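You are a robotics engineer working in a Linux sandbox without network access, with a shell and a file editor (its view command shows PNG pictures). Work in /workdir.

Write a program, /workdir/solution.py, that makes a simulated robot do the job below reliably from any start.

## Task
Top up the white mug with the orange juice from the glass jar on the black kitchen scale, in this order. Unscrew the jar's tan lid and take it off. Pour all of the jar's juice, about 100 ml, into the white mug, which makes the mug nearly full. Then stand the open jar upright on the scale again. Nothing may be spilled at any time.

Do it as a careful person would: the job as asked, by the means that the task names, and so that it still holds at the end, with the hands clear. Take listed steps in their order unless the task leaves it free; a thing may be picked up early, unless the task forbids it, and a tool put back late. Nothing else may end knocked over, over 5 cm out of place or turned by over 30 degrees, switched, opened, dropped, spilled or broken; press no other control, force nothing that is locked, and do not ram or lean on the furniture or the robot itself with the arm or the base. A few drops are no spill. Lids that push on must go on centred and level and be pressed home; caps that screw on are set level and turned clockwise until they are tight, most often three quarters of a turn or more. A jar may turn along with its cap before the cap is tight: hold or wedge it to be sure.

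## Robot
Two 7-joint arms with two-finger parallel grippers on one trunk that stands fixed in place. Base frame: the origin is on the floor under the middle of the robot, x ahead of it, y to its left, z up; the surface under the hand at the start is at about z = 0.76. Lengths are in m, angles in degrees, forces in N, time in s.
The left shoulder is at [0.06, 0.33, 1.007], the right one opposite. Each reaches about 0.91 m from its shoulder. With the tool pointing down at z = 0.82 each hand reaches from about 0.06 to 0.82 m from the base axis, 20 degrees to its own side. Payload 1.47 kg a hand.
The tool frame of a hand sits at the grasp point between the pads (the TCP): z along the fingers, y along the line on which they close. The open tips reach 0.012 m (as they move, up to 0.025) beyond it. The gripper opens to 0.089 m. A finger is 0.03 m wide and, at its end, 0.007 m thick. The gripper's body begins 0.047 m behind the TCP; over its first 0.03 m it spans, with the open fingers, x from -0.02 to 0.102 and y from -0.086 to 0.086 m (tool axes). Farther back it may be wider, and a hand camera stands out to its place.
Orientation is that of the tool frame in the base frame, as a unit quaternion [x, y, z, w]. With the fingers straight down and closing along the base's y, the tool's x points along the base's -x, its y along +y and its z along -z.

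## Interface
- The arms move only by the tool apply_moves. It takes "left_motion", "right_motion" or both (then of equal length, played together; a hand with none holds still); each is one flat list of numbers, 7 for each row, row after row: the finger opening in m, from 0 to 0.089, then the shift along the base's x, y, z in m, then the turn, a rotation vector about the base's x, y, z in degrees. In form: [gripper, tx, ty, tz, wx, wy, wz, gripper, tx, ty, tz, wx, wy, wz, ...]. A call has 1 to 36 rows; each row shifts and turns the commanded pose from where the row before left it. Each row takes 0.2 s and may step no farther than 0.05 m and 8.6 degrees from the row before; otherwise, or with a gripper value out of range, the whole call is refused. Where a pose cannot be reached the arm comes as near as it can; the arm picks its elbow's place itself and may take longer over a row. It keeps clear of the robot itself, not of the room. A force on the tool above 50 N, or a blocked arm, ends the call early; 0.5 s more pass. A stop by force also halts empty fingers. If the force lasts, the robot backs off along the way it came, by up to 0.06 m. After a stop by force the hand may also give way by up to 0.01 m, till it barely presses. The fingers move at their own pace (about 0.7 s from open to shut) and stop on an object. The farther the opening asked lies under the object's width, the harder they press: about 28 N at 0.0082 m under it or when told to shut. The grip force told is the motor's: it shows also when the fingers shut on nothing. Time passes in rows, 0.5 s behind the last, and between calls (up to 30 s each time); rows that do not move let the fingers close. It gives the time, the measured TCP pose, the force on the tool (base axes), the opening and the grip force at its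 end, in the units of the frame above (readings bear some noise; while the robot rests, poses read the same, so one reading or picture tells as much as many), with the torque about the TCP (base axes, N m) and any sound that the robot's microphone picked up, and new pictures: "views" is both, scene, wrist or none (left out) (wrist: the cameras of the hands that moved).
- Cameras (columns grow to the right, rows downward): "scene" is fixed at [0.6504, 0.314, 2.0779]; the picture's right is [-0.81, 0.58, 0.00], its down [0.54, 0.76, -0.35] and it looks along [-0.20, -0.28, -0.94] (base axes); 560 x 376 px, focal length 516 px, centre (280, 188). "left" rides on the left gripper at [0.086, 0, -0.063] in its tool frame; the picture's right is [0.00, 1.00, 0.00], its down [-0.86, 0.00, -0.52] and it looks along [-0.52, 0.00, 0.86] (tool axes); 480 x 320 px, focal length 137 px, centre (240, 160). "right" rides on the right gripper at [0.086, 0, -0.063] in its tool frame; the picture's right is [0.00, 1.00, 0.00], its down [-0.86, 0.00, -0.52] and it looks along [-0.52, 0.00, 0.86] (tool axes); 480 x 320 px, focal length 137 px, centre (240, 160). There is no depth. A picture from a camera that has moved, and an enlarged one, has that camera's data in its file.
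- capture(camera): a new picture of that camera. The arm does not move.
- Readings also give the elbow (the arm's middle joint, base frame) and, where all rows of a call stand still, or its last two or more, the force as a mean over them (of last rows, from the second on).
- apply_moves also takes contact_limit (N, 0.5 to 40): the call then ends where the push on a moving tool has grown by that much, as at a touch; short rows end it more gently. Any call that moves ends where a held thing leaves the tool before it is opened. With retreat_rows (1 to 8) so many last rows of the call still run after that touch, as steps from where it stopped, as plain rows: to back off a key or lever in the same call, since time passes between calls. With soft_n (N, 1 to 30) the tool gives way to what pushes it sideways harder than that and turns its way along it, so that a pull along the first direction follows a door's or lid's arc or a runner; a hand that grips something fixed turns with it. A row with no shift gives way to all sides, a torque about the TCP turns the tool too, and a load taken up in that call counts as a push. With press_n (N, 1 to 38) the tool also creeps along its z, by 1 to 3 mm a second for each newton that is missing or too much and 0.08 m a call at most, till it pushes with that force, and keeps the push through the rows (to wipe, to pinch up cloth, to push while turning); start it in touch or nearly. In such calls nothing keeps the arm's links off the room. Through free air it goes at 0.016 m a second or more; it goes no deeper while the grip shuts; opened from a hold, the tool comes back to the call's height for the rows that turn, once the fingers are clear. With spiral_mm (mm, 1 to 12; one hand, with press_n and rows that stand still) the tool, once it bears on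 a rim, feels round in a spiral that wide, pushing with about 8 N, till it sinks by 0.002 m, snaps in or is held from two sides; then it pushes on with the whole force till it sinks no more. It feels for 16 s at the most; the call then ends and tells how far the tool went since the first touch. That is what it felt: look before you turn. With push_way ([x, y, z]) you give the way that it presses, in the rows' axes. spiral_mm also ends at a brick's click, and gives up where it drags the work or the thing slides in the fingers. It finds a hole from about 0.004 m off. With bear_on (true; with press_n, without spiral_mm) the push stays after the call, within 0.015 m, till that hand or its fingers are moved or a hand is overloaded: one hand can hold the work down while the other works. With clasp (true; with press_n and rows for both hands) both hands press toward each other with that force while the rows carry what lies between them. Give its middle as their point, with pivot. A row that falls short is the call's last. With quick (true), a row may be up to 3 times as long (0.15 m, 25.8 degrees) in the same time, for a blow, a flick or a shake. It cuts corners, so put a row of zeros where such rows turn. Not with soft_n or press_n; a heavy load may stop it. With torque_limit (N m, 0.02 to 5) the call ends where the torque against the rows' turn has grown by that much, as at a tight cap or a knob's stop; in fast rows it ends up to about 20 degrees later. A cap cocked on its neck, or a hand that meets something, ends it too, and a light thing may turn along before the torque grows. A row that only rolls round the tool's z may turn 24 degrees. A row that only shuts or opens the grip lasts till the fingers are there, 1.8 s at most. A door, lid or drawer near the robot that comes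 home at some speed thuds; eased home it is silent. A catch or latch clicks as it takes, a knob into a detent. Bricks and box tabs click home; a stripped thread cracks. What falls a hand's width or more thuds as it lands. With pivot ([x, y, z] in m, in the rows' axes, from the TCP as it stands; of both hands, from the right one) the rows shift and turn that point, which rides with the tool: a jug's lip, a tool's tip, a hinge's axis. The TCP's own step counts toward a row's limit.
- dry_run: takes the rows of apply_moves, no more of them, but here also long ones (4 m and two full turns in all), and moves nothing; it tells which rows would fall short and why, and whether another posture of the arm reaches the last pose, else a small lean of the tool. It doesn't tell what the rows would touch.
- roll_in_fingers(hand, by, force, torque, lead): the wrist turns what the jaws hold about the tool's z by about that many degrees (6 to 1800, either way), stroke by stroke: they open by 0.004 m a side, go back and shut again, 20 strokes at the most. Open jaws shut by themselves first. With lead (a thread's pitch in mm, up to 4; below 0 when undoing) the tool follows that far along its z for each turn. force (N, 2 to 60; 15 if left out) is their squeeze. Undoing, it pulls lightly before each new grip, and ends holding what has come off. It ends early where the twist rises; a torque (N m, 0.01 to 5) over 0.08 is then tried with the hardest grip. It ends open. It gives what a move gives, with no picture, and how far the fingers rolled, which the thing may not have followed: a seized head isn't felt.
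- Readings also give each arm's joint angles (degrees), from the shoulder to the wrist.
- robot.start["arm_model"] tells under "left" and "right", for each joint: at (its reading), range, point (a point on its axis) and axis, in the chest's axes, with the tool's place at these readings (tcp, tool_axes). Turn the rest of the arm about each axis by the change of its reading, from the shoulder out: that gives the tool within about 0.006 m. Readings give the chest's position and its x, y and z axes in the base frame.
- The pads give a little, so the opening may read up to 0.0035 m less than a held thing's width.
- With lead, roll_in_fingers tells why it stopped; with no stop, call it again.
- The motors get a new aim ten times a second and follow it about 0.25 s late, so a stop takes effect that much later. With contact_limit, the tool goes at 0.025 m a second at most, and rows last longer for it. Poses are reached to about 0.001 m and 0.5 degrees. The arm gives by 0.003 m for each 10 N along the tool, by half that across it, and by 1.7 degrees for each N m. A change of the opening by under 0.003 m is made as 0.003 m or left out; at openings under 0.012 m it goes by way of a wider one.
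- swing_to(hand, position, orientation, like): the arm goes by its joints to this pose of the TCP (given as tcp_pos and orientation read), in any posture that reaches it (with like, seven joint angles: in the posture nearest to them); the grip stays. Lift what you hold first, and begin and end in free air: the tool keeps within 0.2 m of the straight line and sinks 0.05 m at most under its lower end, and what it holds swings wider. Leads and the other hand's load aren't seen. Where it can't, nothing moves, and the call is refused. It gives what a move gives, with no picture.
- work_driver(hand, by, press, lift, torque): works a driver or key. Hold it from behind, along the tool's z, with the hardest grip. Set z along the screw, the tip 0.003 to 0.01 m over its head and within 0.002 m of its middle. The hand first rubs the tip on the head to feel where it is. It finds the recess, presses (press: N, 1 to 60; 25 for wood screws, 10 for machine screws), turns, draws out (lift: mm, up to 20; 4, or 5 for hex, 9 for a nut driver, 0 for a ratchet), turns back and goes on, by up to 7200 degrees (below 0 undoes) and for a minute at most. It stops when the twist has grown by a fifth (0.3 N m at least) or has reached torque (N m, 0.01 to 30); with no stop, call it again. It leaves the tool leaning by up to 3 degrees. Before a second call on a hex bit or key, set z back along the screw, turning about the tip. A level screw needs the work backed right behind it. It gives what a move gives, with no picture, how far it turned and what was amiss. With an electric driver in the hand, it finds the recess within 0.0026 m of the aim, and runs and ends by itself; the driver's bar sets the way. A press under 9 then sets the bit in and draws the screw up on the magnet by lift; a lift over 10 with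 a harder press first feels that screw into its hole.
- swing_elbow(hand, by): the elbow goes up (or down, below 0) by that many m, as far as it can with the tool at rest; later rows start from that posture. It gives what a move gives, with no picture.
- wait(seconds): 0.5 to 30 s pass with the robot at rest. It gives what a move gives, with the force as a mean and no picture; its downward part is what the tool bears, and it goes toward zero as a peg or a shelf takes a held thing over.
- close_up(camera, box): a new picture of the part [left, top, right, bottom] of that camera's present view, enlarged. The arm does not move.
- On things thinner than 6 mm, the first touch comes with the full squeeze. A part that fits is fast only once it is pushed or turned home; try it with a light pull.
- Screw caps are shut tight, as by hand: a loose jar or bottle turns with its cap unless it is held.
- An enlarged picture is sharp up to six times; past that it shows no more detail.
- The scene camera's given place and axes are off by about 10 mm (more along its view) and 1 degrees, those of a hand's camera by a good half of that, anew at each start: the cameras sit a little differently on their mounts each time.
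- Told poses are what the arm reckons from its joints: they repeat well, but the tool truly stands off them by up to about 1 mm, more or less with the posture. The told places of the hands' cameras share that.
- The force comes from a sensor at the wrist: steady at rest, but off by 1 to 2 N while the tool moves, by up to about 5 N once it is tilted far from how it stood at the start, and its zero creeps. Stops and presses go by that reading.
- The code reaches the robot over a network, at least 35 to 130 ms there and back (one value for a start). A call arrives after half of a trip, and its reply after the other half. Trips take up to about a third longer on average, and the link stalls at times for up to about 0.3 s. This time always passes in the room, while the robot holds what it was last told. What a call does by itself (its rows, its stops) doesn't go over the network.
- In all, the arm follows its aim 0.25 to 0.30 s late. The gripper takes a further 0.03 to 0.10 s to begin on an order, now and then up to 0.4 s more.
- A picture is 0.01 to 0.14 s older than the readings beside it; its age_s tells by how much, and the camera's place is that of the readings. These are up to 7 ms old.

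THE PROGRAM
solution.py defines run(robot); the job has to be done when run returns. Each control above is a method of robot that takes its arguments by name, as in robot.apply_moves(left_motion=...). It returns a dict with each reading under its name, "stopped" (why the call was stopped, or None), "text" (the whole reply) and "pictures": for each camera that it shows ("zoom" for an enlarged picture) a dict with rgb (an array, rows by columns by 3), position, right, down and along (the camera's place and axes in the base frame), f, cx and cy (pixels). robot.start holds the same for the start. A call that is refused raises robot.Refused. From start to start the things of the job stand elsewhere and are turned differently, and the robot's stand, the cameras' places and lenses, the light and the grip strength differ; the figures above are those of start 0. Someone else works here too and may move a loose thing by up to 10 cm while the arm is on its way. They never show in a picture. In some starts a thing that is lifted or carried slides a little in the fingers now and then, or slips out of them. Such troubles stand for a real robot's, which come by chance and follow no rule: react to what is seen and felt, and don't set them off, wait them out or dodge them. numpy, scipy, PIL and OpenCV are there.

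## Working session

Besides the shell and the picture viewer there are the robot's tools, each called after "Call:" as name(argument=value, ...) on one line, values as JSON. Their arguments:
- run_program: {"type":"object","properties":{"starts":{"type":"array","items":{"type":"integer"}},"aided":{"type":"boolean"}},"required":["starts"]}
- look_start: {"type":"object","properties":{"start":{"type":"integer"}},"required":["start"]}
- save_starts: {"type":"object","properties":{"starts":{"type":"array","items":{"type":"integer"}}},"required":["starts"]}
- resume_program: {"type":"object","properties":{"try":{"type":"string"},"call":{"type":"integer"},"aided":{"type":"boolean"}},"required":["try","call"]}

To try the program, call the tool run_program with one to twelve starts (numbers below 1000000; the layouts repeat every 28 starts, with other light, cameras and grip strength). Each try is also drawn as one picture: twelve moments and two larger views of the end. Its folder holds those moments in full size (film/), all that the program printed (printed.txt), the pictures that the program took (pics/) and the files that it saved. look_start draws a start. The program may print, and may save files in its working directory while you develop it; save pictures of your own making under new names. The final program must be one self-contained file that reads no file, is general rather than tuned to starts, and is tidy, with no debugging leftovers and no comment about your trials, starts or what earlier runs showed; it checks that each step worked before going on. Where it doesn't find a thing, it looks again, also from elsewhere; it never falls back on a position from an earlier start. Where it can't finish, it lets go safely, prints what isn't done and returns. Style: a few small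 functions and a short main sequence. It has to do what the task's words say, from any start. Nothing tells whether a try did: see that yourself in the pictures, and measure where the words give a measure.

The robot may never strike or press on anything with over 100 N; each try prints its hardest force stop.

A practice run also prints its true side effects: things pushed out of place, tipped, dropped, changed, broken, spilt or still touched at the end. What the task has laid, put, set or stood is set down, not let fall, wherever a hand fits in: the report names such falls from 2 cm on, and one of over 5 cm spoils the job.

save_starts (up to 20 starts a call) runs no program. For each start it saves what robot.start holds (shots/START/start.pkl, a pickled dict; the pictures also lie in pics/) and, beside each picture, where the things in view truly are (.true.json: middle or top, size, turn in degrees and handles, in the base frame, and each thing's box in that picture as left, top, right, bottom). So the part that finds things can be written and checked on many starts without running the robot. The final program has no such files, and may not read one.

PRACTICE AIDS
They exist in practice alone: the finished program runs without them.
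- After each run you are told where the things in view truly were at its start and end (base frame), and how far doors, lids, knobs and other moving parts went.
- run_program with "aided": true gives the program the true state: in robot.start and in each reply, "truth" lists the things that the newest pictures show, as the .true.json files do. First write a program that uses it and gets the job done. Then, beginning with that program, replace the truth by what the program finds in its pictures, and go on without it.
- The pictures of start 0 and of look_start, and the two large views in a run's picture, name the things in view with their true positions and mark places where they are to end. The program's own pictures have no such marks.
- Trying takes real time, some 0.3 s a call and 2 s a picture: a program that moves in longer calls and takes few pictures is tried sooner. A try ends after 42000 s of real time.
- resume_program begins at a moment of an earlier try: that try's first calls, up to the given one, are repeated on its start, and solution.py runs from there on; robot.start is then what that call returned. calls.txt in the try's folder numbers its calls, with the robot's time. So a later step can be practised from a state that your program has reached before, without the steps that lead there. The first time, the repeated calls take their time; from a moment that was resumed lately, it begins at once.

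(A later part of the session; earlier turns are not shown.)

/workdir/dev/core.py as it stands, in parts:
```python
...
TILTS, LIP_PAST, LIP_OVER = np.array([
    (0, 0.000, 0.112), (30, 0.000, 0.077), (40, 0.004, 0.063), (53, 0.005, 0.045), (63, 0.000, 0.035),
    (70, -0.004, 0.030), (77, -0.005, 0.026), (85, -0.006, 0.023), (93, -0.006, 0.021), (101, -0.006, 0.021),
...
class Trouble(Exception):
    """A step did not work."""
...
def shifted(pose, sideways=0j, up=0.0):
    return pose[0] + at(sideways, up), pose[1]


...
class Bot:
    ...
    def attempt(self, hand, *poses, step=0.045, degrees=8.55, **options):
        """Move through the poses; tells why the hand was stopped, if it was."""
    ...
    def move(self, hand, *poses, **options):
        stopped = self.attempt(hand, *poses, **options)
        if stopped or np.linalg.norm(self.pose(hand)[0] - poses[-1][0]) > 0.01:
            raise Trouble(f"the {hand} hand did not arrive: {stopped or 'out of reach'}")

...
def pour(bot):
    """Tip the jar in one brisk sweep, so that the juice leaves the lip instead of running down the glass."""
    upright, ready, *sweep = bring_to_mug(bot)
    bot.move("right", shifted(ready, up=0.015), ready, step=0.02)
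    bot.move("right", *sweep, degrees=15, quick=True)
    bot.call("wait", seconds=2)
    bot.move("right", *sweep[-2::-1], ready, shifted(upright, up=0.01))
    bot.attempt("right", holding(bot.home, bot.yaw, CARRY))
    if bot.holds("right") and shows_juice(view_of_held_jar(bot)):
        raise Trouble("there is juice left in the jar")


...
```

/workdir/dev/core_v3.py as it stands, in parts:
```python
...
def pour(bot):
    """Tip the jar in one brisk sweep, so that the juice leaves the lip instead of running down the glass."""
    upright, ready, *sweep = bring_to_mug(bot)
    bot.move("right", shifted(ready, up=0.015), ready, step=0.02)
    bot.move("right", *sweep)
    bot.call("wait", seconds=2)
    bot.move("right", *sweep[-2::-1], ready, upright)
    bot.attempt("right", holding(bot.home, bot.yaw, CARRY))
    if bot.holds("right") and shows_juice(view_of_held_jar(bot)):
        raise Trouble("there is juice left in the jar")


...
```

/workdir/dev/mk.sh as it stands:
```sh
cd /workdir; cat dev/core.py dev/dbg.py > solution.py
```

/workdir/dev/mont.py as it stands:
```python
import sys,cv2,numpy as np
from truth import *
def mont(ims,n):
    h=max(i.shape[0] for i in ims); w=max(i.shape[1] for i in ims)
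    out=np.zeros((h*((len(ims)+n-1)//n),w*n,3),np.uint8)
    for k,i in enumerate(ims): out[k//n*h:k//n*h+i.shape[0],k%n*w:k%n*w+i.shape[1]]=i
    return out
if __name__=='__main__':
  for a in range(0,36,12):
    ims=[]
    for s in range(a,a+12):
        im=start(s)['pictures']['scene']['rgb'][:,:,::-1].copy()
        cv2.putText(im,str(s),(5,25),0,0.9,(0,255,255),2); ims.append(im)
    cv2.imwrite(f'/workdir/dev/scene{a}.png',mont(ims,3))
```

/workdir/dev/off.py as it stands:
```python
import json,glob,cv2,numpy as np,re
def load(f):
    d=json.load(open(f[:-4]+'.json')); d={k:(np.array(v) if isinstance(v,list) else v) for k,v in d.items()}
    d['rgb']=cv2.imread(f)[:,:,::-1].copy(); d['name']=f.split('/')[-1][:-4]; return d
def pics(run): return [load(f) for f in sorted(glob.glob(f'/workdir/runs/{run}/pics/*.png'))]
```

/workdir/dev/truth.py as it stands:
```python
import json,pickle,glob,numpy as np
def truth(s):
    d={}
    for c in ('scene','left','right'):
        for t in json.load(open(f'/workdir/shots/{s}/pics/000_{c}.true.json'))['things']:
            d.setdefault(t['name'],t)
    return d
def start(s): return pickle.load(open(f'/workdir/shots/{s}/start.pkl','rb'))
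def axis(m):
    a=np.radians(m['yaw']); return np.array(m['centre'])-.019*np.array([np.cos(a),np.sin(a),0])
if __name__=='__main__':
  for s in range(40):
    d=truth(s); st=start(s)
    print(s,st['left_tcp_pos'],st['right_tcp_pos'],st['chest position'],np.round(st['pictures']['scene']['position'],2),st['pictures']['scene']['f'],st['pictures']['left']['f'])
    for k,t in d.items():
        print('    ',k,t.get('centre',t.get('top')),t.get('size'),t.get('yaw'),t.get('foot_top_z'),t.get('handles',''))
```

Call:
run_program(starts=[252,253,254,255,256,259,260,261,262,265,270,272])

```text
start 252: the program ran to its end; ended at 152 s after 77 calls; force stops 0; side effects: none; picture: runs/037_start252/film.png
truly, at the start (base frame, m): frosted glass jar middle [0.578, 0.2, 0.815], turned -90.0 degrees; mug middle [0.475, -0.133, 0.807], turned -10.0 degrees; kitchen scale pan top [0.578, 0.2, 0.778], turned -90.0 degrees; lid middle [0.578, 0.2, 0.855], turned -90.0 degrees; kitchen scale tare button middle [0.474, 0.145, 0.779], slid to -0.0 (shut 0.0, open 0.002)
truly, at the end (base frame, m): frosted glass jar middle [0.574, 0.198, 0.815], turned -83.0 degrees; mug middle [0.475, -0.133, 0.807], turned -10.0 degrees; kitchen scale pan top [0.578, 0.2, 0.778], turned -90.0 degrees; kitchen scale tare button middle [0.474, 0.145, 0.779], slid to -0.0 (shut 0.0, open 0.002); kitchen scale middle [0.56, 0.2, 0.769], turned -90.0 degrees; cross screwdriver middle [0.7, 0.07, 0.775], turned -96.0 degrees; lid middle [0.528, 0.395, 0.773], turned -170.0 degrees; marker pen middle [0.78, 0.2, 0.769], turned -10.0 degrees; steel nut middle [0.8, 0.04, 0.764], turned -59.0 degrees; steel washer middle [0.78, -0.03, 0.761], turned -33.0 degrees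; hook bin middle [0.82, 0.325, 0.822], turned -90.0 degrees; test box switch middle [0.709, -0.15, 0.812], turned to -12.0 degrees (shut -12.0, open 12.0); steel washer middle [0.835, 0.07, 0.761], turned -81.0 degrees; steel nut middle [0.825, 0.0, 0.764], turned -33.0 degrees
truly, parts that move: kitchen scale tare button slides from 0 (shut) to 2 (open) mm: -0 at the start, -0 to -0 on the way, -0 at the end; test box switch turns from -12 (shut) to 12 (open) degrees: -12 at the start, -12 to -12 on the way, -12 at the end; black test button slides from 0 (shut) to 2 (open) mm: -0 at the start, -0 to -0 on the way, -0 at the end; red reset button slides from 0 (shut) to 2 (open) mm: -0 at the start, -0 to -0 on the way, -0 at the end; front test outlet slides from 0 (shut) to 0 (open) mm: -0 at the start, -0 to -0 on the way, -0 at the end; rear test outlet slides from 0 (shut) to 0 (open) mm: -0 at the start, -0 to -0 on the way, -0 at the end
jar 0.5781 0.1995; heard snap at 63.4
slide [0, 0, 0]; slide [0, 0, 1];

start 253: the program ran to its end; ended at 146 s after 77 calls; force stops 0; side effects: none; picture: runs/037_start253/film.png
truly, at the start (base frame, m): frosted glass jar middle [0.678, 0.25, 0.815], turned -90.0 degrees; mug middle [0.555, -0.122, 0.807], turned 114.0 degrees; kitchen scale pan top [0.678, 0.25, 0.778], turned -90.0 degrees; kitchen scale tare button middle [0.574, 0.195, 0.779], slid to -0.0 (shut 0.0, open 0.002); lid middle [0.678, 0.25, 0.855], turned -90.0 degrees
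truly, at the end (base frame, m): frosted glass jar middle [0.681, 0.25, 0.815], turned -84.0 degrees; mug middle [0.555, -0.122, 0.807], turned 114.0 degrees; kitchen scale pan top [0.678, 0.25, 0.778], turned -90.0 degrees; kitchen scale tare button middle [0.574, 0.195, 0.779], slid to -0.0 (shut 0.0, open 0.002); kitchen scale middle [0.66, 0.25, 0.769], turned -90.0 degrees; lid middle [0.629, 0.445, 0.773], turned -171.0 degrees; cross screwdriver middle [0.8, 0.12, 0.775], turned -96.0 degrees; marker pen middle [0.88, 0.25, 0.769], turned -10.0 degrees; steel nut middle [0.9, 0.09, 0.764], turned -59.0 degrees; hook bin middle [0.92, 0.375, 0.822], turned -90.0 degrees; steel washer middle [0.88, 0.02, 0.761], turned -33.0 degrees; test box switch middle [0.809, -0.1, 0.812], turned to -12.0 degrees (shut -12.0, open 12.0); black test button middle [0.84, -0.078, 0.812], slid to -0.0 (shut 0.0, open 0.002); steel washer middle [0.935, 0.12, 0.761], turned -81.0 degrees
truly, parts that move: kitchen scale tare button slides from 0 (shut) to 2 (open) mm: -0 at the start, -0 to -0 on the way, -0 at the end; test box switch turns from -12 (shut) to 12 (open) degrees: -12 at the start, -12 to -12 on the way, -12 at the end; red reset button slides from 0 (shut) to 2 (open) mm: -0 at the start, -0 to -0 on the way, -0 at the end; black test button slides from 0 (shut) to 2 (open) mm: -0 at the start, -0 to -0 on the way, -0 at the end; front test outlet slides from 0 (shut) to 0 (open) mm: -0 at the start, -0 to -0 on the way, -0 at the end; rear test outlet slides from 0 (shut) to 0 (open) mm: -0 at the start, -0 to -0 on the way, -0 at the end
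jar 0.6782 0.2506; slide [0, 0, 0]; slide [0, 0, 0];

start 254: the program ran to its end; ended at 146 s after 78 calls; force stops 0; side effects: none; picture: runs/037_start254/film.png
truly, at the start (base frame, m): frosted glass jar middle [0.678, 0.15, 0.815], turned -90.0 degrees; mug middle [0.667, -0.176, 0.807], turned -143.0 degrees; kitchen scale pan top [0.678, 0.15, 0.778], turned -90.0 degrees; lid middle [0.678, 0.15, 0.855], turned -90.0 degrees; kitchen scale tare button middle [0.574, 0.095, 0.779], slid to -0.0 (shut 0.0, open 0.002); kitchen scale middle [0.66, 0.15, 0.769], turned -90.0 degrees
truly, at the end (base frame, m): frosted glass jar middle [0.68, 0.151, 0.815], turned -90.0 degrees; mug middle [0.667, -0.176, 0.807], turned -143.0 degrees; kitchen scale pan top [0.678, 0.15, 0.778], turned -90.0 degrees; kitchen scale tare button middle [0.574, 0.095, 0.779], slid to -0.0 (shut 0.0, open 0.002); kitchen scale middle [0.66, 0.15, 0.769], turned -90.0 degrees; lid middle [0.628, 0.344, 0.773], turned -170.0 degrees; cross screwdriver middle [0.8, 0.02, 0.775], turned -96.0 degrees; marker pen middle [0.88, 0.15, 0.769], turned -10.0 degrees; steel nut middle [0.9, -0.01, 0.764], turned -59.0 degrees; hook bin middle [0.92, 0.275, 0.822], turned -90.0 degrees; steel washer middle [0.88, -0.08, 0.761], turned -33.0 degrees; test box switch middle [0.809, -0.2, 0.812], turned to -12.0 degrees (shut -12.0, open 12.0); steel washer middle [0.935, 0.02, 0.761], turned -81.0 degrees
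truly, parts that move: kitchen scale tare button slides from 0 (shut) to 2 (open) mm: -0 at the start, -0 to -0 on the way, -0 at the end; test box switch turns from -12 (shut) to 12 (open) degrees: -12 at the start, -12 to -12 on the way, -12 at the end; black test button slides from 0 (shut) to 2 (open) mm: -0 at the start, -0 to -0 on the way, -0 at the end; red reset button slides from 0 (shut) to 2 (open) mm: -0 at the start, -0 to -0 on the way, -0 at the end; front test outlet slides from 0 (shut) to 0 (open) mm: -0 at the start, -0 to -0 on the way, -0 at the end; rear test outlet slides from 0 (shut) to 0 (open) mm: -0 at the start, -0 to -0 on the way, -0 at the end
jar 0.6784 0.1501; slide [0, 0, 0]; slide [-2, 0, -4];

start 255: the program ran to its end; ended at 143 s after 77 calls; force stops 0; side effects: none; picture: runs/037_start255/film.png
truly, at the start (base frame, m): frosted glass jar middle [0.678, 0.2, 0.815], turned -90.0 degrees; mug middle [0.607, 0.037, 0.807], turned 85.0 degrees; kitchen scale pan top [0.678, 0.2, 0.778], turned -90.0 degrees; lid middle [0.678, 0.2, 0.855], turned -90.0 degrees; kitchen scale tare button middle [0.574, 0.145, 0.779], slid to -0.0 (shut 0.0, open 0.002)
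truly, at the end (base frame, m): frosted glass jar middle [0.681, 0.201, 0.815], turned -87.0 degrees; mug middle [0.607, 0.037, 0.807], turned 85.0 degrees; kitchen scale pan top [0.678, 0.2, 0.778], turned -90.0 degrees; kitchen scale tare button middle [0.574, 0.145, 0.779], slid to -0.0 (shut 0.0, open 0.002); kitchen scale middle [0.66, 0.2, 0.769], turned -90.0 degrees; lid middle [0.631, 0.4, 0.773], turned -149.0 degrees; cross screwdriver middle [0.8, 0.07, 0.775], turned -96.0 degrees; marker pen middle [0.88, 0.2, 0.769], turned -10.0 degrees; steel nut middle [0.9, 0.04, 0.764], turned -59.0 degrees; hook bin middle [0.92, 0.325, 0.822], turned -90.0 degrees; steel washer middle [0.88, -0.03, 0.761], turned -33.0 degrees; test box switch middle [0.809, -0.15, 0.812], turned to -12.0 degrees (shut -12.0, open 12.0); steel washer middle [0.935, 0.07, 0.761], turned -81.0 degrees; black test button middle [0.84, -0.128, 0.812], slid to -0.0 (shut 0.0, open 0.002)
truly, parts that move: kitchen scale tare button slides from 0 (shut) to 2 (open) mm: -0 at the start, -0 to -0 on the way, -0 at the end; black test button slides from 0 (shut) to 2 (open) mm: -0 at the start, -0 to -0 on the way, -0 at the end; test box switch turns from -12 (shut) to 12 (open) degrees: -12 at the start, -12 to -12 on the way, -12 at the end; red reset button slides from 0 (shut) to 2 (open) mm: -0 at the start, -0 to -0 on the way, -0 at the end; front test outlet slides from 0 (shut) to 0 (open) mm: -0 at the start, -0 to -0 on the way, -0 at the end; rear test outlet slides from 0 (shut) to 0 (open) mm: -0 at the start, -0 to -0 on the way, -0 at the end
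jar 0.6771 0.2000; The lid slipped out of the fingers.
slide [0, 0, 0]; slide [-2, 0, -5];

start 256: the program ran to its end; ended at 147 s after 77 calls; force stops 0; side effects: none; picture: runs/037_start256/film.png
truly, at the start (base frame, m): frosted glass jar middle [0.578, 0.1, 0.815], turned -90.0 degrees; mug middle [0.545, -0.226, 0.807], turned -127.0 degrees; kitchen scale pan top [0.578, 0.1, 0.778], turned -90.0 degrees; lid middle [0.578, 0.1, 0.855], turned -90.0 degrees; kitchen scale tare button middle [0.474, 0.045, 0.779], slid to -0.0 (shut 0.0, open 0.002); kitchen scale middle [0.56, 0.1, 0.769], turned -90.0 degrees
truly, at the end (base frame, m): frosted glass jar middle [0.578, 0.101, 0.815], turned -88.0 degrees; mug middle [0.545, -0.226, 0.807], turned -127.0 degrees; kitchen scale pan top [0.578, 0.1, 0.778], turned -90.0 degrees; kitchen scale tare button middle [0.474, 0.045, 0.779], slid to -0.0 (shut 0.0, open 0.002); kitchen scale middle [0.56, 0.1, 0.769], turned -90.0 degrees; lid middle [0.526, 0.295, 0.773], turned -171.0 degrees; cross screwdriver middle [0.7, -0.03, 0.775], turned -96.0 degrees; marker pen middle [0.78, 0.1, 0.769], turned -10.0 degrees; steel nut middle [0.8, -0.06, 0.764], turned -59.0 degrees; hook bin middle [0.82, 0.225, 0.822], turned -90.0 degrees; steel washer middle [0.78, -0.13, 0.761], turned -33.0 degrees; test box switch middle [0.709, -0.25, 0.812], turned to -12.0 degrees (shut -12.0, open 12.0); steel washer middle [0.835, -0.03, 0.761], turned -81.0 degrees; black test button middle [0.74, -0.228, 0.812], slid to -0.0 (shut 0.0, open 0.002)
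truly, parts that move: kitchen scale tare button slides from 0 (shut) to 2 (open) mm: -0 at the start, -0 to -0 on the way, -0 at the end; black test button slides from 0 (shut) to 2 (open) mm: -0 at the start, -0 to -0 on the way, -0 at the end; test box switch turns from -12 (shut) to 12 (open) degrees: -12 at the start, -12 to -12 on the way, -12 at the end; red reset button slides from 0 (shut) to 2 (open) mm: -0 at the start, -0 to -0 on the way, -0 at the end; front test outlet slides from 0 (shut) to 0 (open) mm: -0 at the start, -0 to -0 on the way, -0 at the end; rear test outlet slides from 0 (shut) to 0 (open) mm: -0 at the start, -0 to -0 on the way, -0 at the end
jar 0.5786 0.1002; slide [0, 0, 0]; slide [1, 0, 0];

start 259: the program ran to its end; ended at 143 s after 77 calls; force stops 0; side effects: none; picture: runs/037_start259/film.png
truly, at the start (base frame, m): frosted glass jar middle [0.678, 0.05, 0.815], turned -90.0 degrees; mug middle [0.694, -0.176, 0.807], turned 126.0 degrees; kitchen scale pan top [0.678, 0.05, 0.778], turned -90.0 degrees; kitchen scale tare button middle [0.574, -0.005, 0.779], slid to -0.0 (shut 0.0, open 0.002); lid middle [0.678, 0.05, 0.855], turned -90.0 degrees
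truly, at the end (base frame, m): frosted glass jar middle [0.68, 0.05, 0.815], turned -89.0 degrees; mug middle [0.694, -0.176, 0.807], turned 126.0 degrees; kitchen scale pan top [0.678, 0.05, 0.778], turned -90.0 degrees; kitchen scale tare button middle [0.574, -0.005, 0.779], slid to -0.0 (shut 0.0, open 0.002); kitchen scale middle [0.66, 0.05, 0.769], turned -90.0 degrees; lid middle [0.626, 0.245, 0.773], turned -148.0 degrees; cross screwdriver middle [0.8, -0.08, 0.775], turned -96.0 degrees; marker pen middle [0.88, 0.05, 0.769], turned -10.0 degrees; hook bin middle [0.92, 0.175, 0.822], turned -90.0 degrees; steel nut middle [0.9, -0.11, 0.764], turned -59.0 degrees; steel washer middle [0.88, -0.18, 0.761], turned -33.0 degrees; steel washer middle [0.935, -0.08, 0.761], turned -81.0 degrees
truly, parts that move: kitchen scale tare button slides from 0 (shut) to 2 (open) mm: -0 at the start, -0 to -0 on the way, -0 at the end; black test button slides from 0 (shut) to 2 (open) mm: -0 at the start, -0 to -0 on the way, -0 at the end; test box switch turns from -12 (shut) to 12 (open) degrees: -12 at the start, -12 to -12 on the way, -12 at the end; red reset button slides from 0 (shut) to 2 (open) mm: -0 at the start, -0 to -0 on the way, -0 at the end; front test outlet slides from 0 (shut) to 0 (open) mm: -0 at the start, -0 to -0 on the way, -0 at the end; rear test outlet slides from 0 (shut) to 0 (open) mm: -0 at the start, -0 to -0 on the way, -0 at the end
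jar 0.6776 0.0501; slide [0, 0, 0]; slide [0, 0, 0];

start 260: the program ran to its end; ended at 150 s after 77 calls; force stops 0; side effects: none; picture: runs/037_start260/film.png
truly, at the start (base frame, m): frosted glass jar middle [0.628, 0.15, 0.815], turned -90.0 degrees; mug middle [0.519, -0.229, 0.807], turned 65.0 degrees; kitchen scale pan top [0.628, 0.15, 0.778], turned -90.0 degrees; lid middle [0.628, 0.15, 0.855], turned -90.0 degrees; kitchen scale tare button middle [0.524, 0.095, 0.779], slid to -0.0 (shut 0.0, open 0.002)
truly, at the end (base frame, m): frosted glass jar middle [0.628, 0.148, 0.815], turned -88.0 degrees; mug middle [0.519, -0.229, 0.807], turned 65.0 degrees; kitchen scale pan top [0.628, 0.15, 0.778], turned -90.0 degrees; kitchen scale tare button middle [0.524, 0.095, 0.779], slid to -0.0 (shut 0.0, open 0.002); kitchen scale middle [0.61, 0.15, 0.769], turned -90.0 degrees; lid middle [0.578, 0.344, 0.773], turned -170.0 degrees; cross screwdriver middle [0.75, 0.02, 0.775], turned -96.0 degrees; marker pen middle [0.83, 0.15, 0.769], turned -10.0 degrees; steel nut middle [0.85, -0.01, 0.764], turned -59.0 degrees; hook bin middle [0.87, 0.275, 0.822], turned -90.0 degrees; steel washer middle [0.83, -0.08, 0.761], turned -33.0 degrees; test box switch middle [0.759, -0.2, 0.812], turned to -12.0 degrees (shut -12.0, open 12.0); black test button middle [0.79, -0.178, 0.812], slid to -0.0 (shut 0.0, open 0.002); steel washer middle [0.885, 0.02, 0.761], turned -81.0 degrees
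truly, parts that move: kitchen scale tare button slides from 0 (shut) to 2 (open) mm: -0 at the start, -0 to -0 on the way, -0 at the end; black test button slides from 0 (shut) to 2 (open) mm: -0 at the start, -0 to -0 on the way, -0 at the end; test box switch turns from -12 (shut) to 12 (open) degrees: -12 at the start, -12 to -12 on the way, -12 at the end; red reset button slides from 0 (shut) to 2 (open) mm: -0 at the start, -0 to -0 on the way, -0 at the end; front test outlet slides from 0 (shut) to 0 (open) mm: -0 at the start, -0 to -0 on the way, -0 at the end; rear test outlet slides from 0 (shut) to 0 (open) mm: -0 at the start, -0 to -0 on the way, -0 at the end
jar 0.6286 0.1496; slide [0, 0, 0]; slide [-1, 1, 0];

start 261: the program ran to its end; ended at 150 s after 77 calls; force stops 0; side effects: none; picture: runs/037_start261/film.png
truly, at the start (base frame, m): frosted glass jar middle [0.628, 0.1, 0.815], turned -90.0 degrees; mug middle [0.57, -0.321, 0.807], turned -102.0 degrees; kitchen scale pan top [0.628, 0.1, 0.778], turned -90.0 degrees; lid middle [0.628, 0.1, 0.855], turned -90.0 degrees; kitchen scale tare button middle [0.524, 0.045, 0.779], slid to -0.0 (shut 0.0, open 0.002); kitchen scale middle [0.61, 0.1, 0.769], turned -90.0 degrees
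truly, at the end (base frame, m): frosted glass jar middle [0.63, 0.1, 0.815], turned -91.0 degrees; mug middle [0.57, -0.321, 0.807], turned -102.0 degrees; kitchen scale pan top [0.628, 0.1, 0.778], turned -90.0 degrees; kitchen scale tare button middle [0.524, 0.045, 0.779], slid to -0.0 (shut 0.0, open 0.002); kitchen scale middle [0.61, 0.1, 0.769], turned -90.0 degrees; lid middle [0.578, 0.295, 0.773], turned -171.0 degrees; cross screwdriver middle [0.75, -0.03, 0.775], turned -96.0 degrees; marker pen middle [0.83, 0.1, 0.769], turned -10.0 degrees; steel nut middle [0.85, -0.06, 0.764], turned -59.0 degrees; hook bin middle [0.87, 0.225, 0.822], turned -90.0 degrees; steel washer middle [0.83, -0.13, 0.761], turned -33.0 degrees; test box switch middle [0.759, -0.25, 0.812], turned to -12.0 degrees (shut -12.0, open 12.0); steel washer middle [0.885, -0.03, 0.761], turned -81.0 degrees
truly, parts that move: kitchen scale tare button slides from 0 (shut) to 2 (open) mm: -0 at the start, -0 to -0 on the way, -0 at the end; test box switch turns from -12 (shut) to 12 (open) degrees: -12 at the start, -12 to -12 on the way, -12 at the end; black test button slides from 0 (shut) to 2 (open) mm: -0 at the start, -0 to -0 on the way, -0 at the end; red reset button slides from 0 (shut) to 2 (open) mm: -0 at the start, -0 to -0 on the way, -0 at the end; front test outlet slides from 0 (shut) to 0 (open) mm: -0 at the start, -0 to -0 on the way, -0 at the end; rear test outlet slides from 0 (shut) to 0 (open) mm: -0 at the start, -0 to -0 on the way, -0 at the end
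jar 0.6278 0.0998; slide [0, 0, 0]; slide [1, 0, -1];

start 262: the program ran to its end; ended at 155 s after 77 calls; force stops 0; side effects: none; picture: runs/037_start262/film.png
truly, at the start (base frame, m): frosted glass jar middle [0.628, 0.15, 0.815], turned -90.0 degrees; mug middle [0.665, -0.309, 0.807], turned -132.0 degrees; kitchen scale pan top [0.628, 0.15, 0.778], turned -90.0 degrees; lid middle [0.628, 0.15, 0.855], turned -90.0 degrees; kitchen scale tare button middle [0.524, 0.095, 0.779], slid to -0.0 (shut 0.0, open 0.002)
truly, at the end (base frame, m): frosted glass jar middle [0.629, 0.15, 0.815], turned -87.0 degrees; mug middle [0.665, -0.309, 0.807], turned -132.0 degrees; kitchen scale pan top [0.628, 0.15, 0.778], turned -90.0 degrees; kitchen scale tare button middle [0.524, 0.095, 0.779], slid to -0.0 (shut 0.0, open 0.002); kitchen scale middle [0.61, 0.15, 0.769], turned -90.0 degrees; lid middle [0.578, 0.345, 0.773], turned -170.0 degrees; cross screwdriver middle [0.75, 0.02, 0.775], turned -96.0 degrees; marker pen middle [0.83, 0.15, 0.769], turned -10.0 degrees; steel nut middle [0.85, -0.01, 0.764], turned -59.0 degrees; hook bin middle [0.87, 0.275, 0.822], turned -90.0 degrees; steel washer middle [0.83, -0.08, 0.761], turned -33.0 degrees; test box switch middle [0.759, -0.2, 0.812], turned to -12.0 degrees (shut -12.0, open 12.0); steel washer middle [0.885, 0.02, 0.761], turned -81.0 degrees; black test button middle [0.79, -0.178, 0.812], slid to -0.0 (shut 0.0, open 0.002)
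truly, parts that move: kitchen scale tare button slides from 0 (shut) to 2 (open) mm: -0 at the start, -0 to -0 on the way, -0 at the end; test box switch turns from -12 (shut) to 12 (open) degrees: -12 at the start, -12 to -12 on the way, -12 at the end; black test button slides from 0 (shut) to 2 (open) mm: -0 at the start, -0 to -0 on the way, -0 at the end; red reset button slides from 0 (shut) to 2 (open) mm: -0 at the start, -0 to -0 on the way, -0 at the end; front test outlet slides from 0 (shut) to 0 (open) mm: -0 at the start, -0 to -0 on the way, -0 at the end; rear test outlet slides from 0 (shut) to 0 (open) mm: -0 at the start, -0 to -0 on the way, -0 at the end; power strip switch turns from -12 (shut) to 12 (open) degrees: -12 at the start, -12 to -12 on the way, -12 at the end; number 4 strip outlet slides from 0 (shut) to 0 (open) mm: -0 at the start, -0 to -0 on the way, -0 at the end
jar 0.6285 0.1505; slide [0, 0, 0]; slide [-1, 0, 0];

start 265: the program ran to its end; ended at 169 s after 88 calls; force stops 0; side effects: none; picture: runs/037_start265/film.png
truly, at the start (base frame, m): frosted glass jar middle [0.578, 0.25, 0.815], turned -90.0 degrees; mug middle [0.486, 0.082, 0.807], turned -125.0 degrees; kitchen scale pan top [0.578, 0.25, 0.778], turned -90.0 degrees; lid middle [0.578, 0.25, 0.855], turned -90.0 degrees; kitchen scale tare button middle [0.474, 0.195, 0.779], slid to -0.0 (shut 0.0, open 0.002)
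truly, at the end (base frame, m): frosted glass jar middle [0.574, 0.25, 0.815], turned -79.0 degrees; mug middle [0.486, 0.082, 0.807], turned -125.0 degrees; kitchen scale pan top [0.578, 0.25, 0.778], turned -90.0 degrees; kitchen scale tare button middle [0.474, 0.195, 0.779], slid to -0.0 (shut 0.0, open 0.002); kitchen scale middle [0.56, 0.25, 0.769], turned -90.0 degrees; lid middle [0.524, 0.445, 0.773], turned -146.0 degrees; cross screwdriver middle [0.7, 0.12, 0.775], turned -96.0 degrees; marker pen middle [0.78, 0.25, 0.769], turned -10.0 degrees; hook bin middle [0.82, 0.375, 0.822], turned -90.0 degrees; steel nut middle [0.8, 0.09, 0.764], turned -59.0 degrees
truly, parts that move: kitchen scale tare button slides from 0 (shut) to 2 (open) mm: -0 at the start, -0 to -0 on the way, -0 at the end; black test button slides from 0 (shut) to 2 (open) mm: -0 at the start, -0 to -0 on the way, -0 at the end; test box switch turns from -12 (shut) to 12 (open) degrees: -12 at the start, -12 to -12 on the way, -12 at the end; red reset button slides from 0 (shut) to 2 (open) mm: -0 at the start, -0 to -0 on the way, -0 at the end; front test outlet slides from 0 (shut) to 0 (open) mm: -0 at the start, -0 to -0 on the way, -0 at the end; rear test outlet slides from 0 (shut) to 0 (open) mm: -0 at the start, -0 to -0 on the way, -0 at the end
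jar 0.5777 0.2496; slide [0, 0, 0]; The jar slipped out of the fingers; juice may be spilled.
REGRASP; slide [-1, 0, 2]; slide [-3, 0, -2];

start 270: the program ran to its end; ended at 159 s after 86 calls; force stops 0; side effects: none; picture: runs/037_start270/film.png
truly, at the start (base frame, m): frosted glass jar middle [0.728, 0.1, 0.815], turned -90.0 degrees; mug middle [0.668, -0.105, 0.807], turned -50.0 degrees; kitchen scale pan top [0.728, 0.1, 0.778], turned -90.0 degrees
truly, at the end (base frame, m): frosted glass jar middle [0.729, 0.1, 0.815], turned -92.0 degrees; mug middle [0.668, -0.105, 0.807], turned -50.0 degrees; kitchen scale pan top [0.728, 0.1, 0.778], turned -90.0 degrees; kitchen scale tare button middle [0.624, 0.045, 0.779], slid to -0.0 (shut 0.0, open 0.002); kitchen scale middle [0.71, 0.1, 0.769], turned -90.0 degrees; lid middle [0.678, 0.295, 0.773], turned -173.0 degrees; cross screwdriver middle [0.85, -0.03, 0.775], turned -96.0 degrees; marker pen middle [0.93, 0.1, 0.769], turned -10.0 degrees; steel nut middle [0.95, -0.06, 0.764], turned -59.0 degrees; hook bin middle [0.97, 0.225, 0.822], turned -90.0 degrees; steel washer middle [0.93, -0.13, 0.761], turned -33.0 degrees; steel washer middle [0.985, -0.03, 0.761], turned -81.0 degrees; test box switch middle [0.859, -0.25, 0.812], turned to -12.0 degrees (shut -12.0, open 12.0)
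truly, parts that move: kitchen scale tare button slides from 0 (shut) to 2 (open) mm: -0 at the start, -0 to -0 on the way, -0 at the end; test box switch turns from -12 (shut) to 12 (open) degrees: -12 at the start, -12 to -12 on the way, -12 at the end; black test button slides from 0 (shut) to 2 (open) mm: -0 at the start, -0 to -0 on the way, -0 at the end; red reset button slides from 0 (shut) to 2 (open) mm: -0 at the start, -0 to -0 on the way, -0 at the end; front test outlet slides from 0 (shut) to 0 (open) mm: -0 at the start, -0 to -0 on the way, -0 at the end; rear test outlet slides from 0 (shut) to 0 (open) mm: -0 at the start, -0 to -0 on the way, -0 at the end
jar 0.7276 0.1003; REGRASP; slide [0, 0, 0]; slide [0, 0, -1];

start 272: the program ran to its end; ended at 151 s after 77 calls; force stops 0; side effects: none; picture: runs/037_start272/film.png
truly, at the start (base frame, m): frosted glass jar middle [0.678, 0.2, 0.815], turned -90.0 degrees; mug middle [0.561, -0.052, 0.807], turned -24.0 degrees; kitchen scale pan top [0.678, 0.2, 0.778], turned -90.0 degrees; lid middle [0.678, 0.2, 0.855], turned -90.0 degrees; kitchen scale tare button middle [0.574, 0.145, 0.779], slid to -0.0 (shut 0.0, open 0.002); kitchen scale middle [0.66, 0.2, 0.769], turned -90.0 degrees
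truly, at the end (base frame, m): frosted glass jar middle [0.679, 0.198, 0.815], turned -88.0 degrees; mug middle [0.561, -0.052, 0.807], turned -24.0 degrees; kitchen scale pan top [0.678, 0.2, 0.778], turned -90.0 degrees; kitchen scale tare button middle [0.574, 0.145, 0.779], slid to -0.0 (shut 0.0, open 0.002); kitchen scale middle [0.66, 0.2, 0.769], turned -90.0 degrees; lid middle [0.627, 0.394, 0.773], turned -170.0 degrees; cross screwdriver middle [0.8, 0.07, 0.775], turned -96.0 degrees; marker pen middle [0.88, 0.2, 0.769], turned -10.0 degrees; steel nut middle [0.9, 0.04, 0.764], turned -59.0 degrees; hook bin middle [0.92, 0.325, 0.822], turned -90.0 degrees; steel washer middle [0.88, -0.03, 0.761], turned -33.0 degrees; test box switch middle [0.809, -0.15, 0.812], turned to -12.0 degrees (shut -12.0, open 12.0); black test button middle [0.84, -0.128, 0.812], slid to -0.0 (shut 0.0, open 0.002); steel washer middle [0.935, 0.07, 0.761], turned -81.0 degrees
truly, parts that move: kitchen scale tare button slides from 0 (shut) to 2 (open) mm: -0 at the start, -0 to -0 on the way, -0 at the end; test box switch turns from -12 (shut) to 12 (open) degrees: -12 at the start, -12 to -12 on the way, -12 at the end; black test button slides from 0 (shut) to 2 (open) mm: -0 at the start, -0 to -0 on the way, -0 at the end; red reset button slides from 0 (shut) to 2 (open) mm: -0 at the start, -0 to -0 on the way, -0 at the end; front test outlet slides from 0 (shut) to 0 (open) mm: -0 at the start, -0 to -0 on the way, -0 at the end; rear test outlet slides from 0 (shut) to 0 (open) mm: -0 at the start, -0 to -0 on the way, -0 at the end
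jar 0.6769 0.1984; slide [0, 0, 0]; slide [0, 0, 0];
```

```bash
cd /workdir/dev && python endr.py 037_; for d in ../runs/037_*; do echo -n "${d##*start} "; grep -A2 "<< bring_to_mug" $d/log.txt | tail -1 | cut -c1-150; done; grep -A16 ">> bring_to_mug" ../runs/037_start265/log.txt | cut -c1-260 | tail -12
```

```text
252 131.5 apply r 10 2.6s [0.4497, -0.1445, 0.9224] F [0.3, 0.5, -3.0] T [-0.09, -0.04, -0.04] w 0.068 23.7 [27, 12, 26, 122, -56, 85, 10]  
253 125.8 apply r 10 2.6s [0.55, -0.1516, 0.922] F [-0.1, 0.1, -3.1] T [-0.07, -0.08, 0.0] w 0.0681 25.0 [40, 25, 1, 103, -54, 83, 2]  
254 124.4 apply r 10 2.6s [0.6674, -0.1782, 0.9191] F [0.2, -0.3, -3.5] T [-0.1, -0.06, -0.01] w 0.0679 27.6 [34, 45, -3, 74, -53, 86, -9]  
255 124.3 apply r 10 2.6s [0.6019, 0.0049, 0.9179] F [-0.1, 0.3, -2.2] T [0.06, 0.0, -0.01] w 0.068 20.8 [57, 48, -12, 70, -46, 83, -12]  
256 127.2 apply r 10 2.6s [0.5428, -0.2261, 0.9226] F [-0.4, -0.7, -2.3] T [0.06, -0.06, 0.08] w 0.068 27.1 [29, 21, 6, 109, -55, 84, 5]  
259 122.7 apply r 10 2.5s [0.6881, -0.2039, 0.922] F [-0.2, -0.1, -2.4] T [-0.01, -0.03, 0.03] w 0.0693 27.8 [33, 48, -6, 68, -50, 86, -12]  
260 130.1 apply r 10 2.8s [0.4976, -0.259, 0.9217] F [-0.8, 0.1, -2.5] T [-0.01, -0.1, 0.11] w 0.068 26.7 [7, 15, 29, 120, -57, 87, 10]  
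261 128.8 apply r 10 2.6s [0.5578, -0.3118, 0.9228] F [0.2, 0.4, -2.7] T [-0.08, -0.01, -0.03] w 0.0679 27.6 [30, 22, -7, 108, -52, 81, 2]  
262 131.7 apply r 10 2.7s [0.6614, -0.3066, 0.922] F [0.4, -0.2, -3.3] T [-0.11, -0.03, -0.03] w 0.068 26.7 [27, 40, -9, 82, -50, 83, -7]  
265 147.9 apply r 10 2.7s [0.4978, 0.0832, 0.9191] F [0.1, 0.1, -2.4] T [0.01, -0.04, -0.02] w 0.068 27.7 [47, 42, 22, 81, -66, 94, -2]  
270 137.8 apply r 10 2.6s [0.6444, -0.105, 0.922] F [-0.2, 0.2, -2.1] T [0.02, -0.03, 0.02] w 0.0687 20.7 [48, 45, -13, 74, -46, 83, -12]  
272 129.3 apply r 10 2.7s [0.5353, -0.0594, 0.9217] F [0.2, 0.0, -2.4] T [0.02, -0.01, 0.0] w 0.068 26.1 [61, 30, -14, 97, -48, 79, -4]  
<< find (0.49531372549019603+0.09571568627450981j)
123.0 apply r 4 2.4s [0.5744, 0.2497, 0.8518] F [0.4, -0.2, -3.4] T [0.02, -0.01, 0.04] w 0.0687 24.4 [49, 63, 22, 69, -112, 72, 125]  
>> jar_slide
   fit rim (np.complex128(0.0002+0.0003j), array([0.0002, 0.0003, 0.852 ]))
<< jar_slide [0.0002 0.0003 0.    ]
124.8 apply r 3 1.8s [0.5744, 0.2494, 0.9372] F [0.1, -0.4, 0.2] T [0.03, 0.02, 0.05] w 0.0 19.6 [48, 53, 24, 72, -108, 71, 119]  stopped in row 3 (right hand): the held thing left the tool; the commanded pose is now the measured one
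>> regrasp
>> stand_jar
126.4 apply r 1 1.6s [0.5745, 0.2494, 0.9376] F [0.6, -0.1, 0.2] T [0.02, 0.05, 0.02] w 0.0888 0.2 [48, 53, 24, 72, -108, 71, 119]  
127.7 apply r 3 1.3s [0.5667, 0.2495, 0.8968] F [0.3, -0.1, 0.3] T [0.01, 0.05, 0.02] w 0.0888 0.0 [49, 57, 22, 72, -109, 72, 123]  
  look right open jar
   search open jar 0.5815 0.2573 score 1.11
```

View /workdir/dev/z.png

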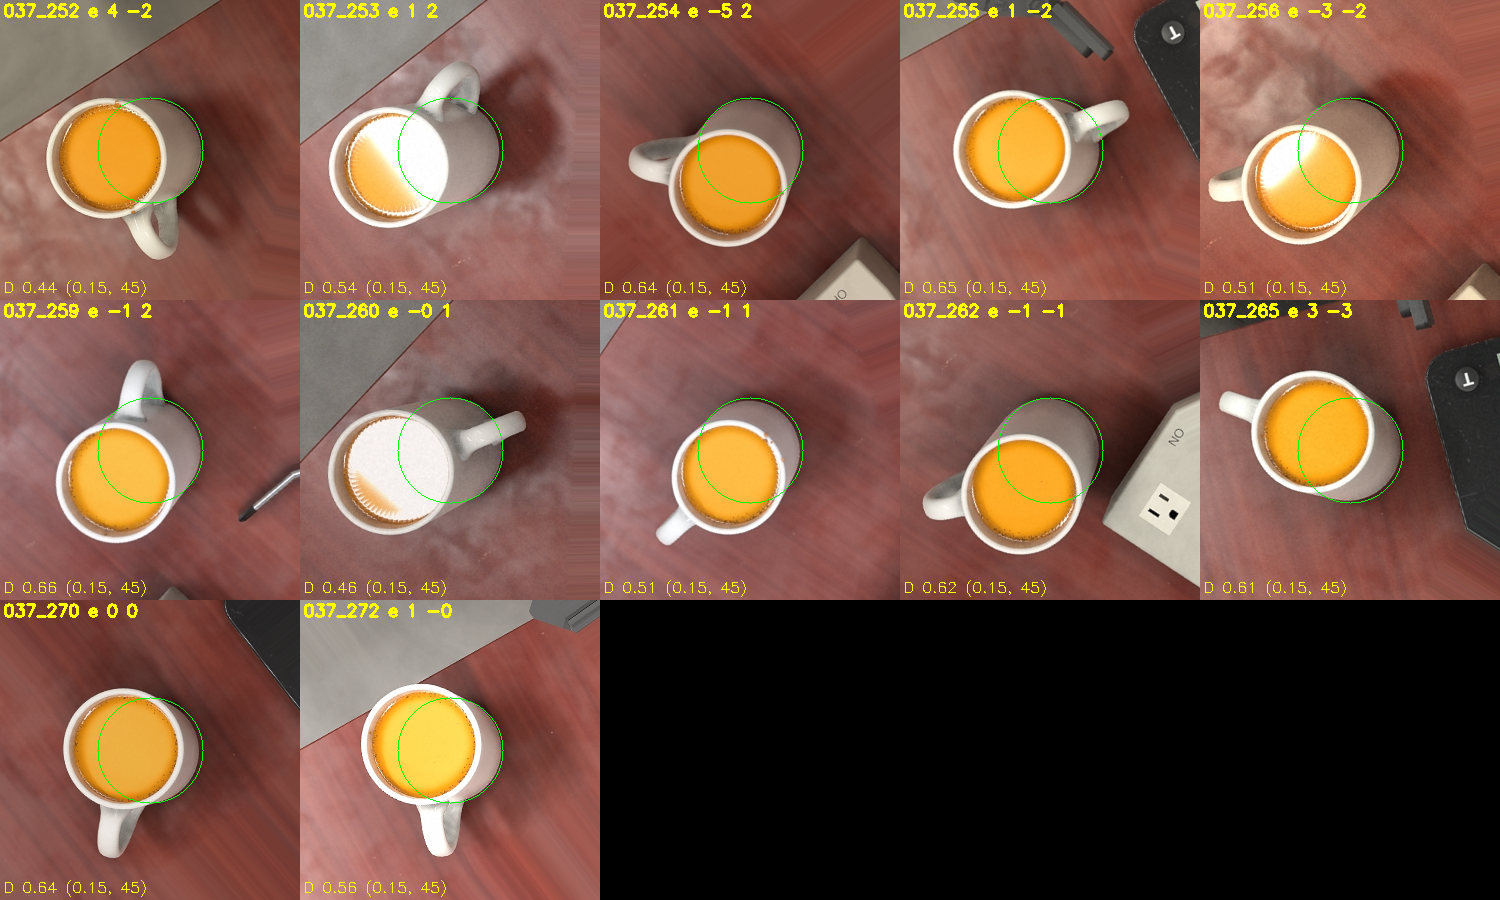

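```bash
cd /workdir && python - <<'E'
s=open('dev/core.py').read()
s=s.replace('''    bot.move("right", *sweep, degrees=15, quick=True)
''','''    if bot.attempt("right", *sweep, degrees=15, quick=True):
        bot.move("right", upright)
        raise Trouble("the pour was stopped")
''')
s=s.replace('''*sweep[-2::-1], ready, shifted(upright, up=0.01))''','''*sweep[-2::-1], ready, upright)''')
s=s.replace("(0, 0.000, 0.112)","(0, 0.000, 0.120)")
open('dev/core.py','w').write(s)
E
cp dev/core.py solution.py; sed -n 20,42p solution.py; sed -n 474,535p solution.py; awk 'length>120' solution.py; python -m pyflakes solution.py 2>&1 | head -3
cd dev && python - <<'E'
import glob,cv2
from mont import mont
d='../runs/037_start265/pics/'
f=sorted(glob.glob(d+'*.png')); print([x.split('/')[-1][:-4] for x in f][-16:])
r=[x for x in f if 'right' in x]
cv2.imwrite('z.png',mont([cv2.imread(x) for x in r[-7:-5]+r[-1:]],3))
E
```

```text
Sight = namedtuple("Sight", "place centre axes")

SHOULDER = {"left": 0.06 + 0.33j, "right": 0.06 - 0.33j}
HAND_CAMERA = np.array([0.086, 0.0, -0.063])
POSTURE = {"left": [35, 20, -25, 100, 10, 60, -10], "right": [50, 55, 0, 90, -140, 55, 160]}
OPEN, SHUT = 0.089, 0.0
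TABLE_Z, JAR_FLOOR_Z, JAR_RADIUS = 0.76, 0.783, 0.035
HOLD_Z, HOLD_PITCH, HOLD_SHORT = 0.822, 13, 0.003    # the right hand on the standing jar
LID_GRASP_Z, LID_REST_Z = 0.876, 0.794               # the left hand on the lid: on the jar, on the table
LID_REACH = 0.69                                     # of the left hand, pointing down
CARRY = 0.115                                        # lift at which the jar clears the mug
MOST_SLIDE = 0.014                                   # of the jar in the fingers

# The pour, row by row: the jar's tilt, and how far its lip lies past the mug's middle and over the mug's rim.
# A weak flow clings to the glass, so it is passed quickly and with the lip well forward; a strong one shoots ahead.
TILTS, LIP_PAST, LIP_OVER = np.array([
    (0, 0.000, 0.120), (30, 0.000, 0.077), (40, 0.004, 0.063), (53, 0.005, 0.045), (63, 0.000, 0.035),
    (70, -0.004, 0.030), (77, -0.005, 0.026), (85, -0.006, 0.023), (93, -0.006, 0.021), (101, -0.006, 0.021),
    (108, -0.006, 0.021), (114, -0.006, 0.021)]).T


class Trouble(Exception):
    """A step did not work."""

# The pour

def pouring_style(bot, mug):
    """A (yaw from the mug's bearing, yaw per degree of tilt, side of the lip) that the arm can follow."""
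    for style in [(-25, gain, side) for side in (45, 55) for gain in (0.15, 0.3, 0.45)]:
        if bot.reaches("right", [pouring(mug, style, tilt, np.zeros(3)) for tilt in (*TILTS, TILTS[-1] + 4)]):
            return style
    raise Trouble("the mug is out of reach")


def lift_jar(bot):
    """Lift the jar, at first only a little to see that the grasp holds. Gives its slide."""
    for _ in range(10):
        bot.attempt("right", holding(bot.seat, bot.yaw, 0.03), step=0.008)
        slide = jar_slide(bot)
        if slide is not None:
            if not bot.attempt("right", holding(bot.seat, bot.yaw, CARRY), step=0.03) and bot.holds("right"):
                return slide
            print("The jar slipped out of the fingers; juice may be spilled.")
        regrasp(bot, bot.seat)
    raise Trouble("the jar does not stay in the fingers")


def bring_to_mug(bot):
    """Bring the jar up to the mug, ready to pour, with a close look at both. Gives the pour's poses."""
    mug, slide = find(bot, MUG), lift_jar(bot)
    for _ in range(6):
        style = pouring_style(bot, mug)
        back = -0.07 * heading(bearing("right", mug) + style[0] + style[2])
        upright, ready = (shifted(pouring(mug, style, tilt, slide), back) for tilt in TILTS[:2])
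        bot.move("right", upright, shifted(ready, up=0.03), step=0.03, degrees=6)
        sight, slide = bot.look("right", MUG, mug, 0.2), jar_slide(bot)
        if not sight or slide is None:
            bot.move("right", upright, degrees=6)
            regrasp(bot, bot.seat)
            mug, slide = find(bot, MUG), lift_jar(bot)
        elif abs(sight.place - mug) > 0.025:
            mug = sight.place
        else:
            return [pouring(sight.place, style, tilt, slide) for tilt in TILTS]
    raise Trouble("the jar could not be brought to the mug safely")


def pour(bot):
    """Tip the jar in one brisk sweep, so that the juice leaves the lip instead of running down the glass."""
    upright, ready, *sweep = bring_to_mug(bot)
    bot.move("right", shifted(ready, up=0.015), ready, step=0.02)
    if bot.attempt("right", *sweep, degrees=15, quick=True):
        bot.move("right", upright)
        raise Trouble("the pour was stopped")
    bot.call("wait", seconds=2)
    bot.move("right", *sweep[-2::-1], ready, upright)
    bot.attempt("right", holding(bot.home, bot.yaw, CARRY))
    if bot.holds("right") and shows_juice(view_of_held_jar(bot)):
        raise Trouble("there is juice left in the jar")


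def put_jar_back(bot):
    stand_jar(bot, bot.home)
    if abs(bot.seat - bot.home) > 0.025 and close_on_jar(bot):
        bot.attempt("right", holding(bot.seat, bot.yaw, 0.008), holding(bot.home, bot.yaw, 0.008), step=0.012)
python3.13: No module named pyflakes
['029_zoom', '068_right', '069_scene', '070_zoom', '072_right', '077_right', '078_zoom', '084_right', '089_right', '090_zoom', '091_right', '098_right', '105_right', '106_zoom', '108_scene', '109_zoom']
```

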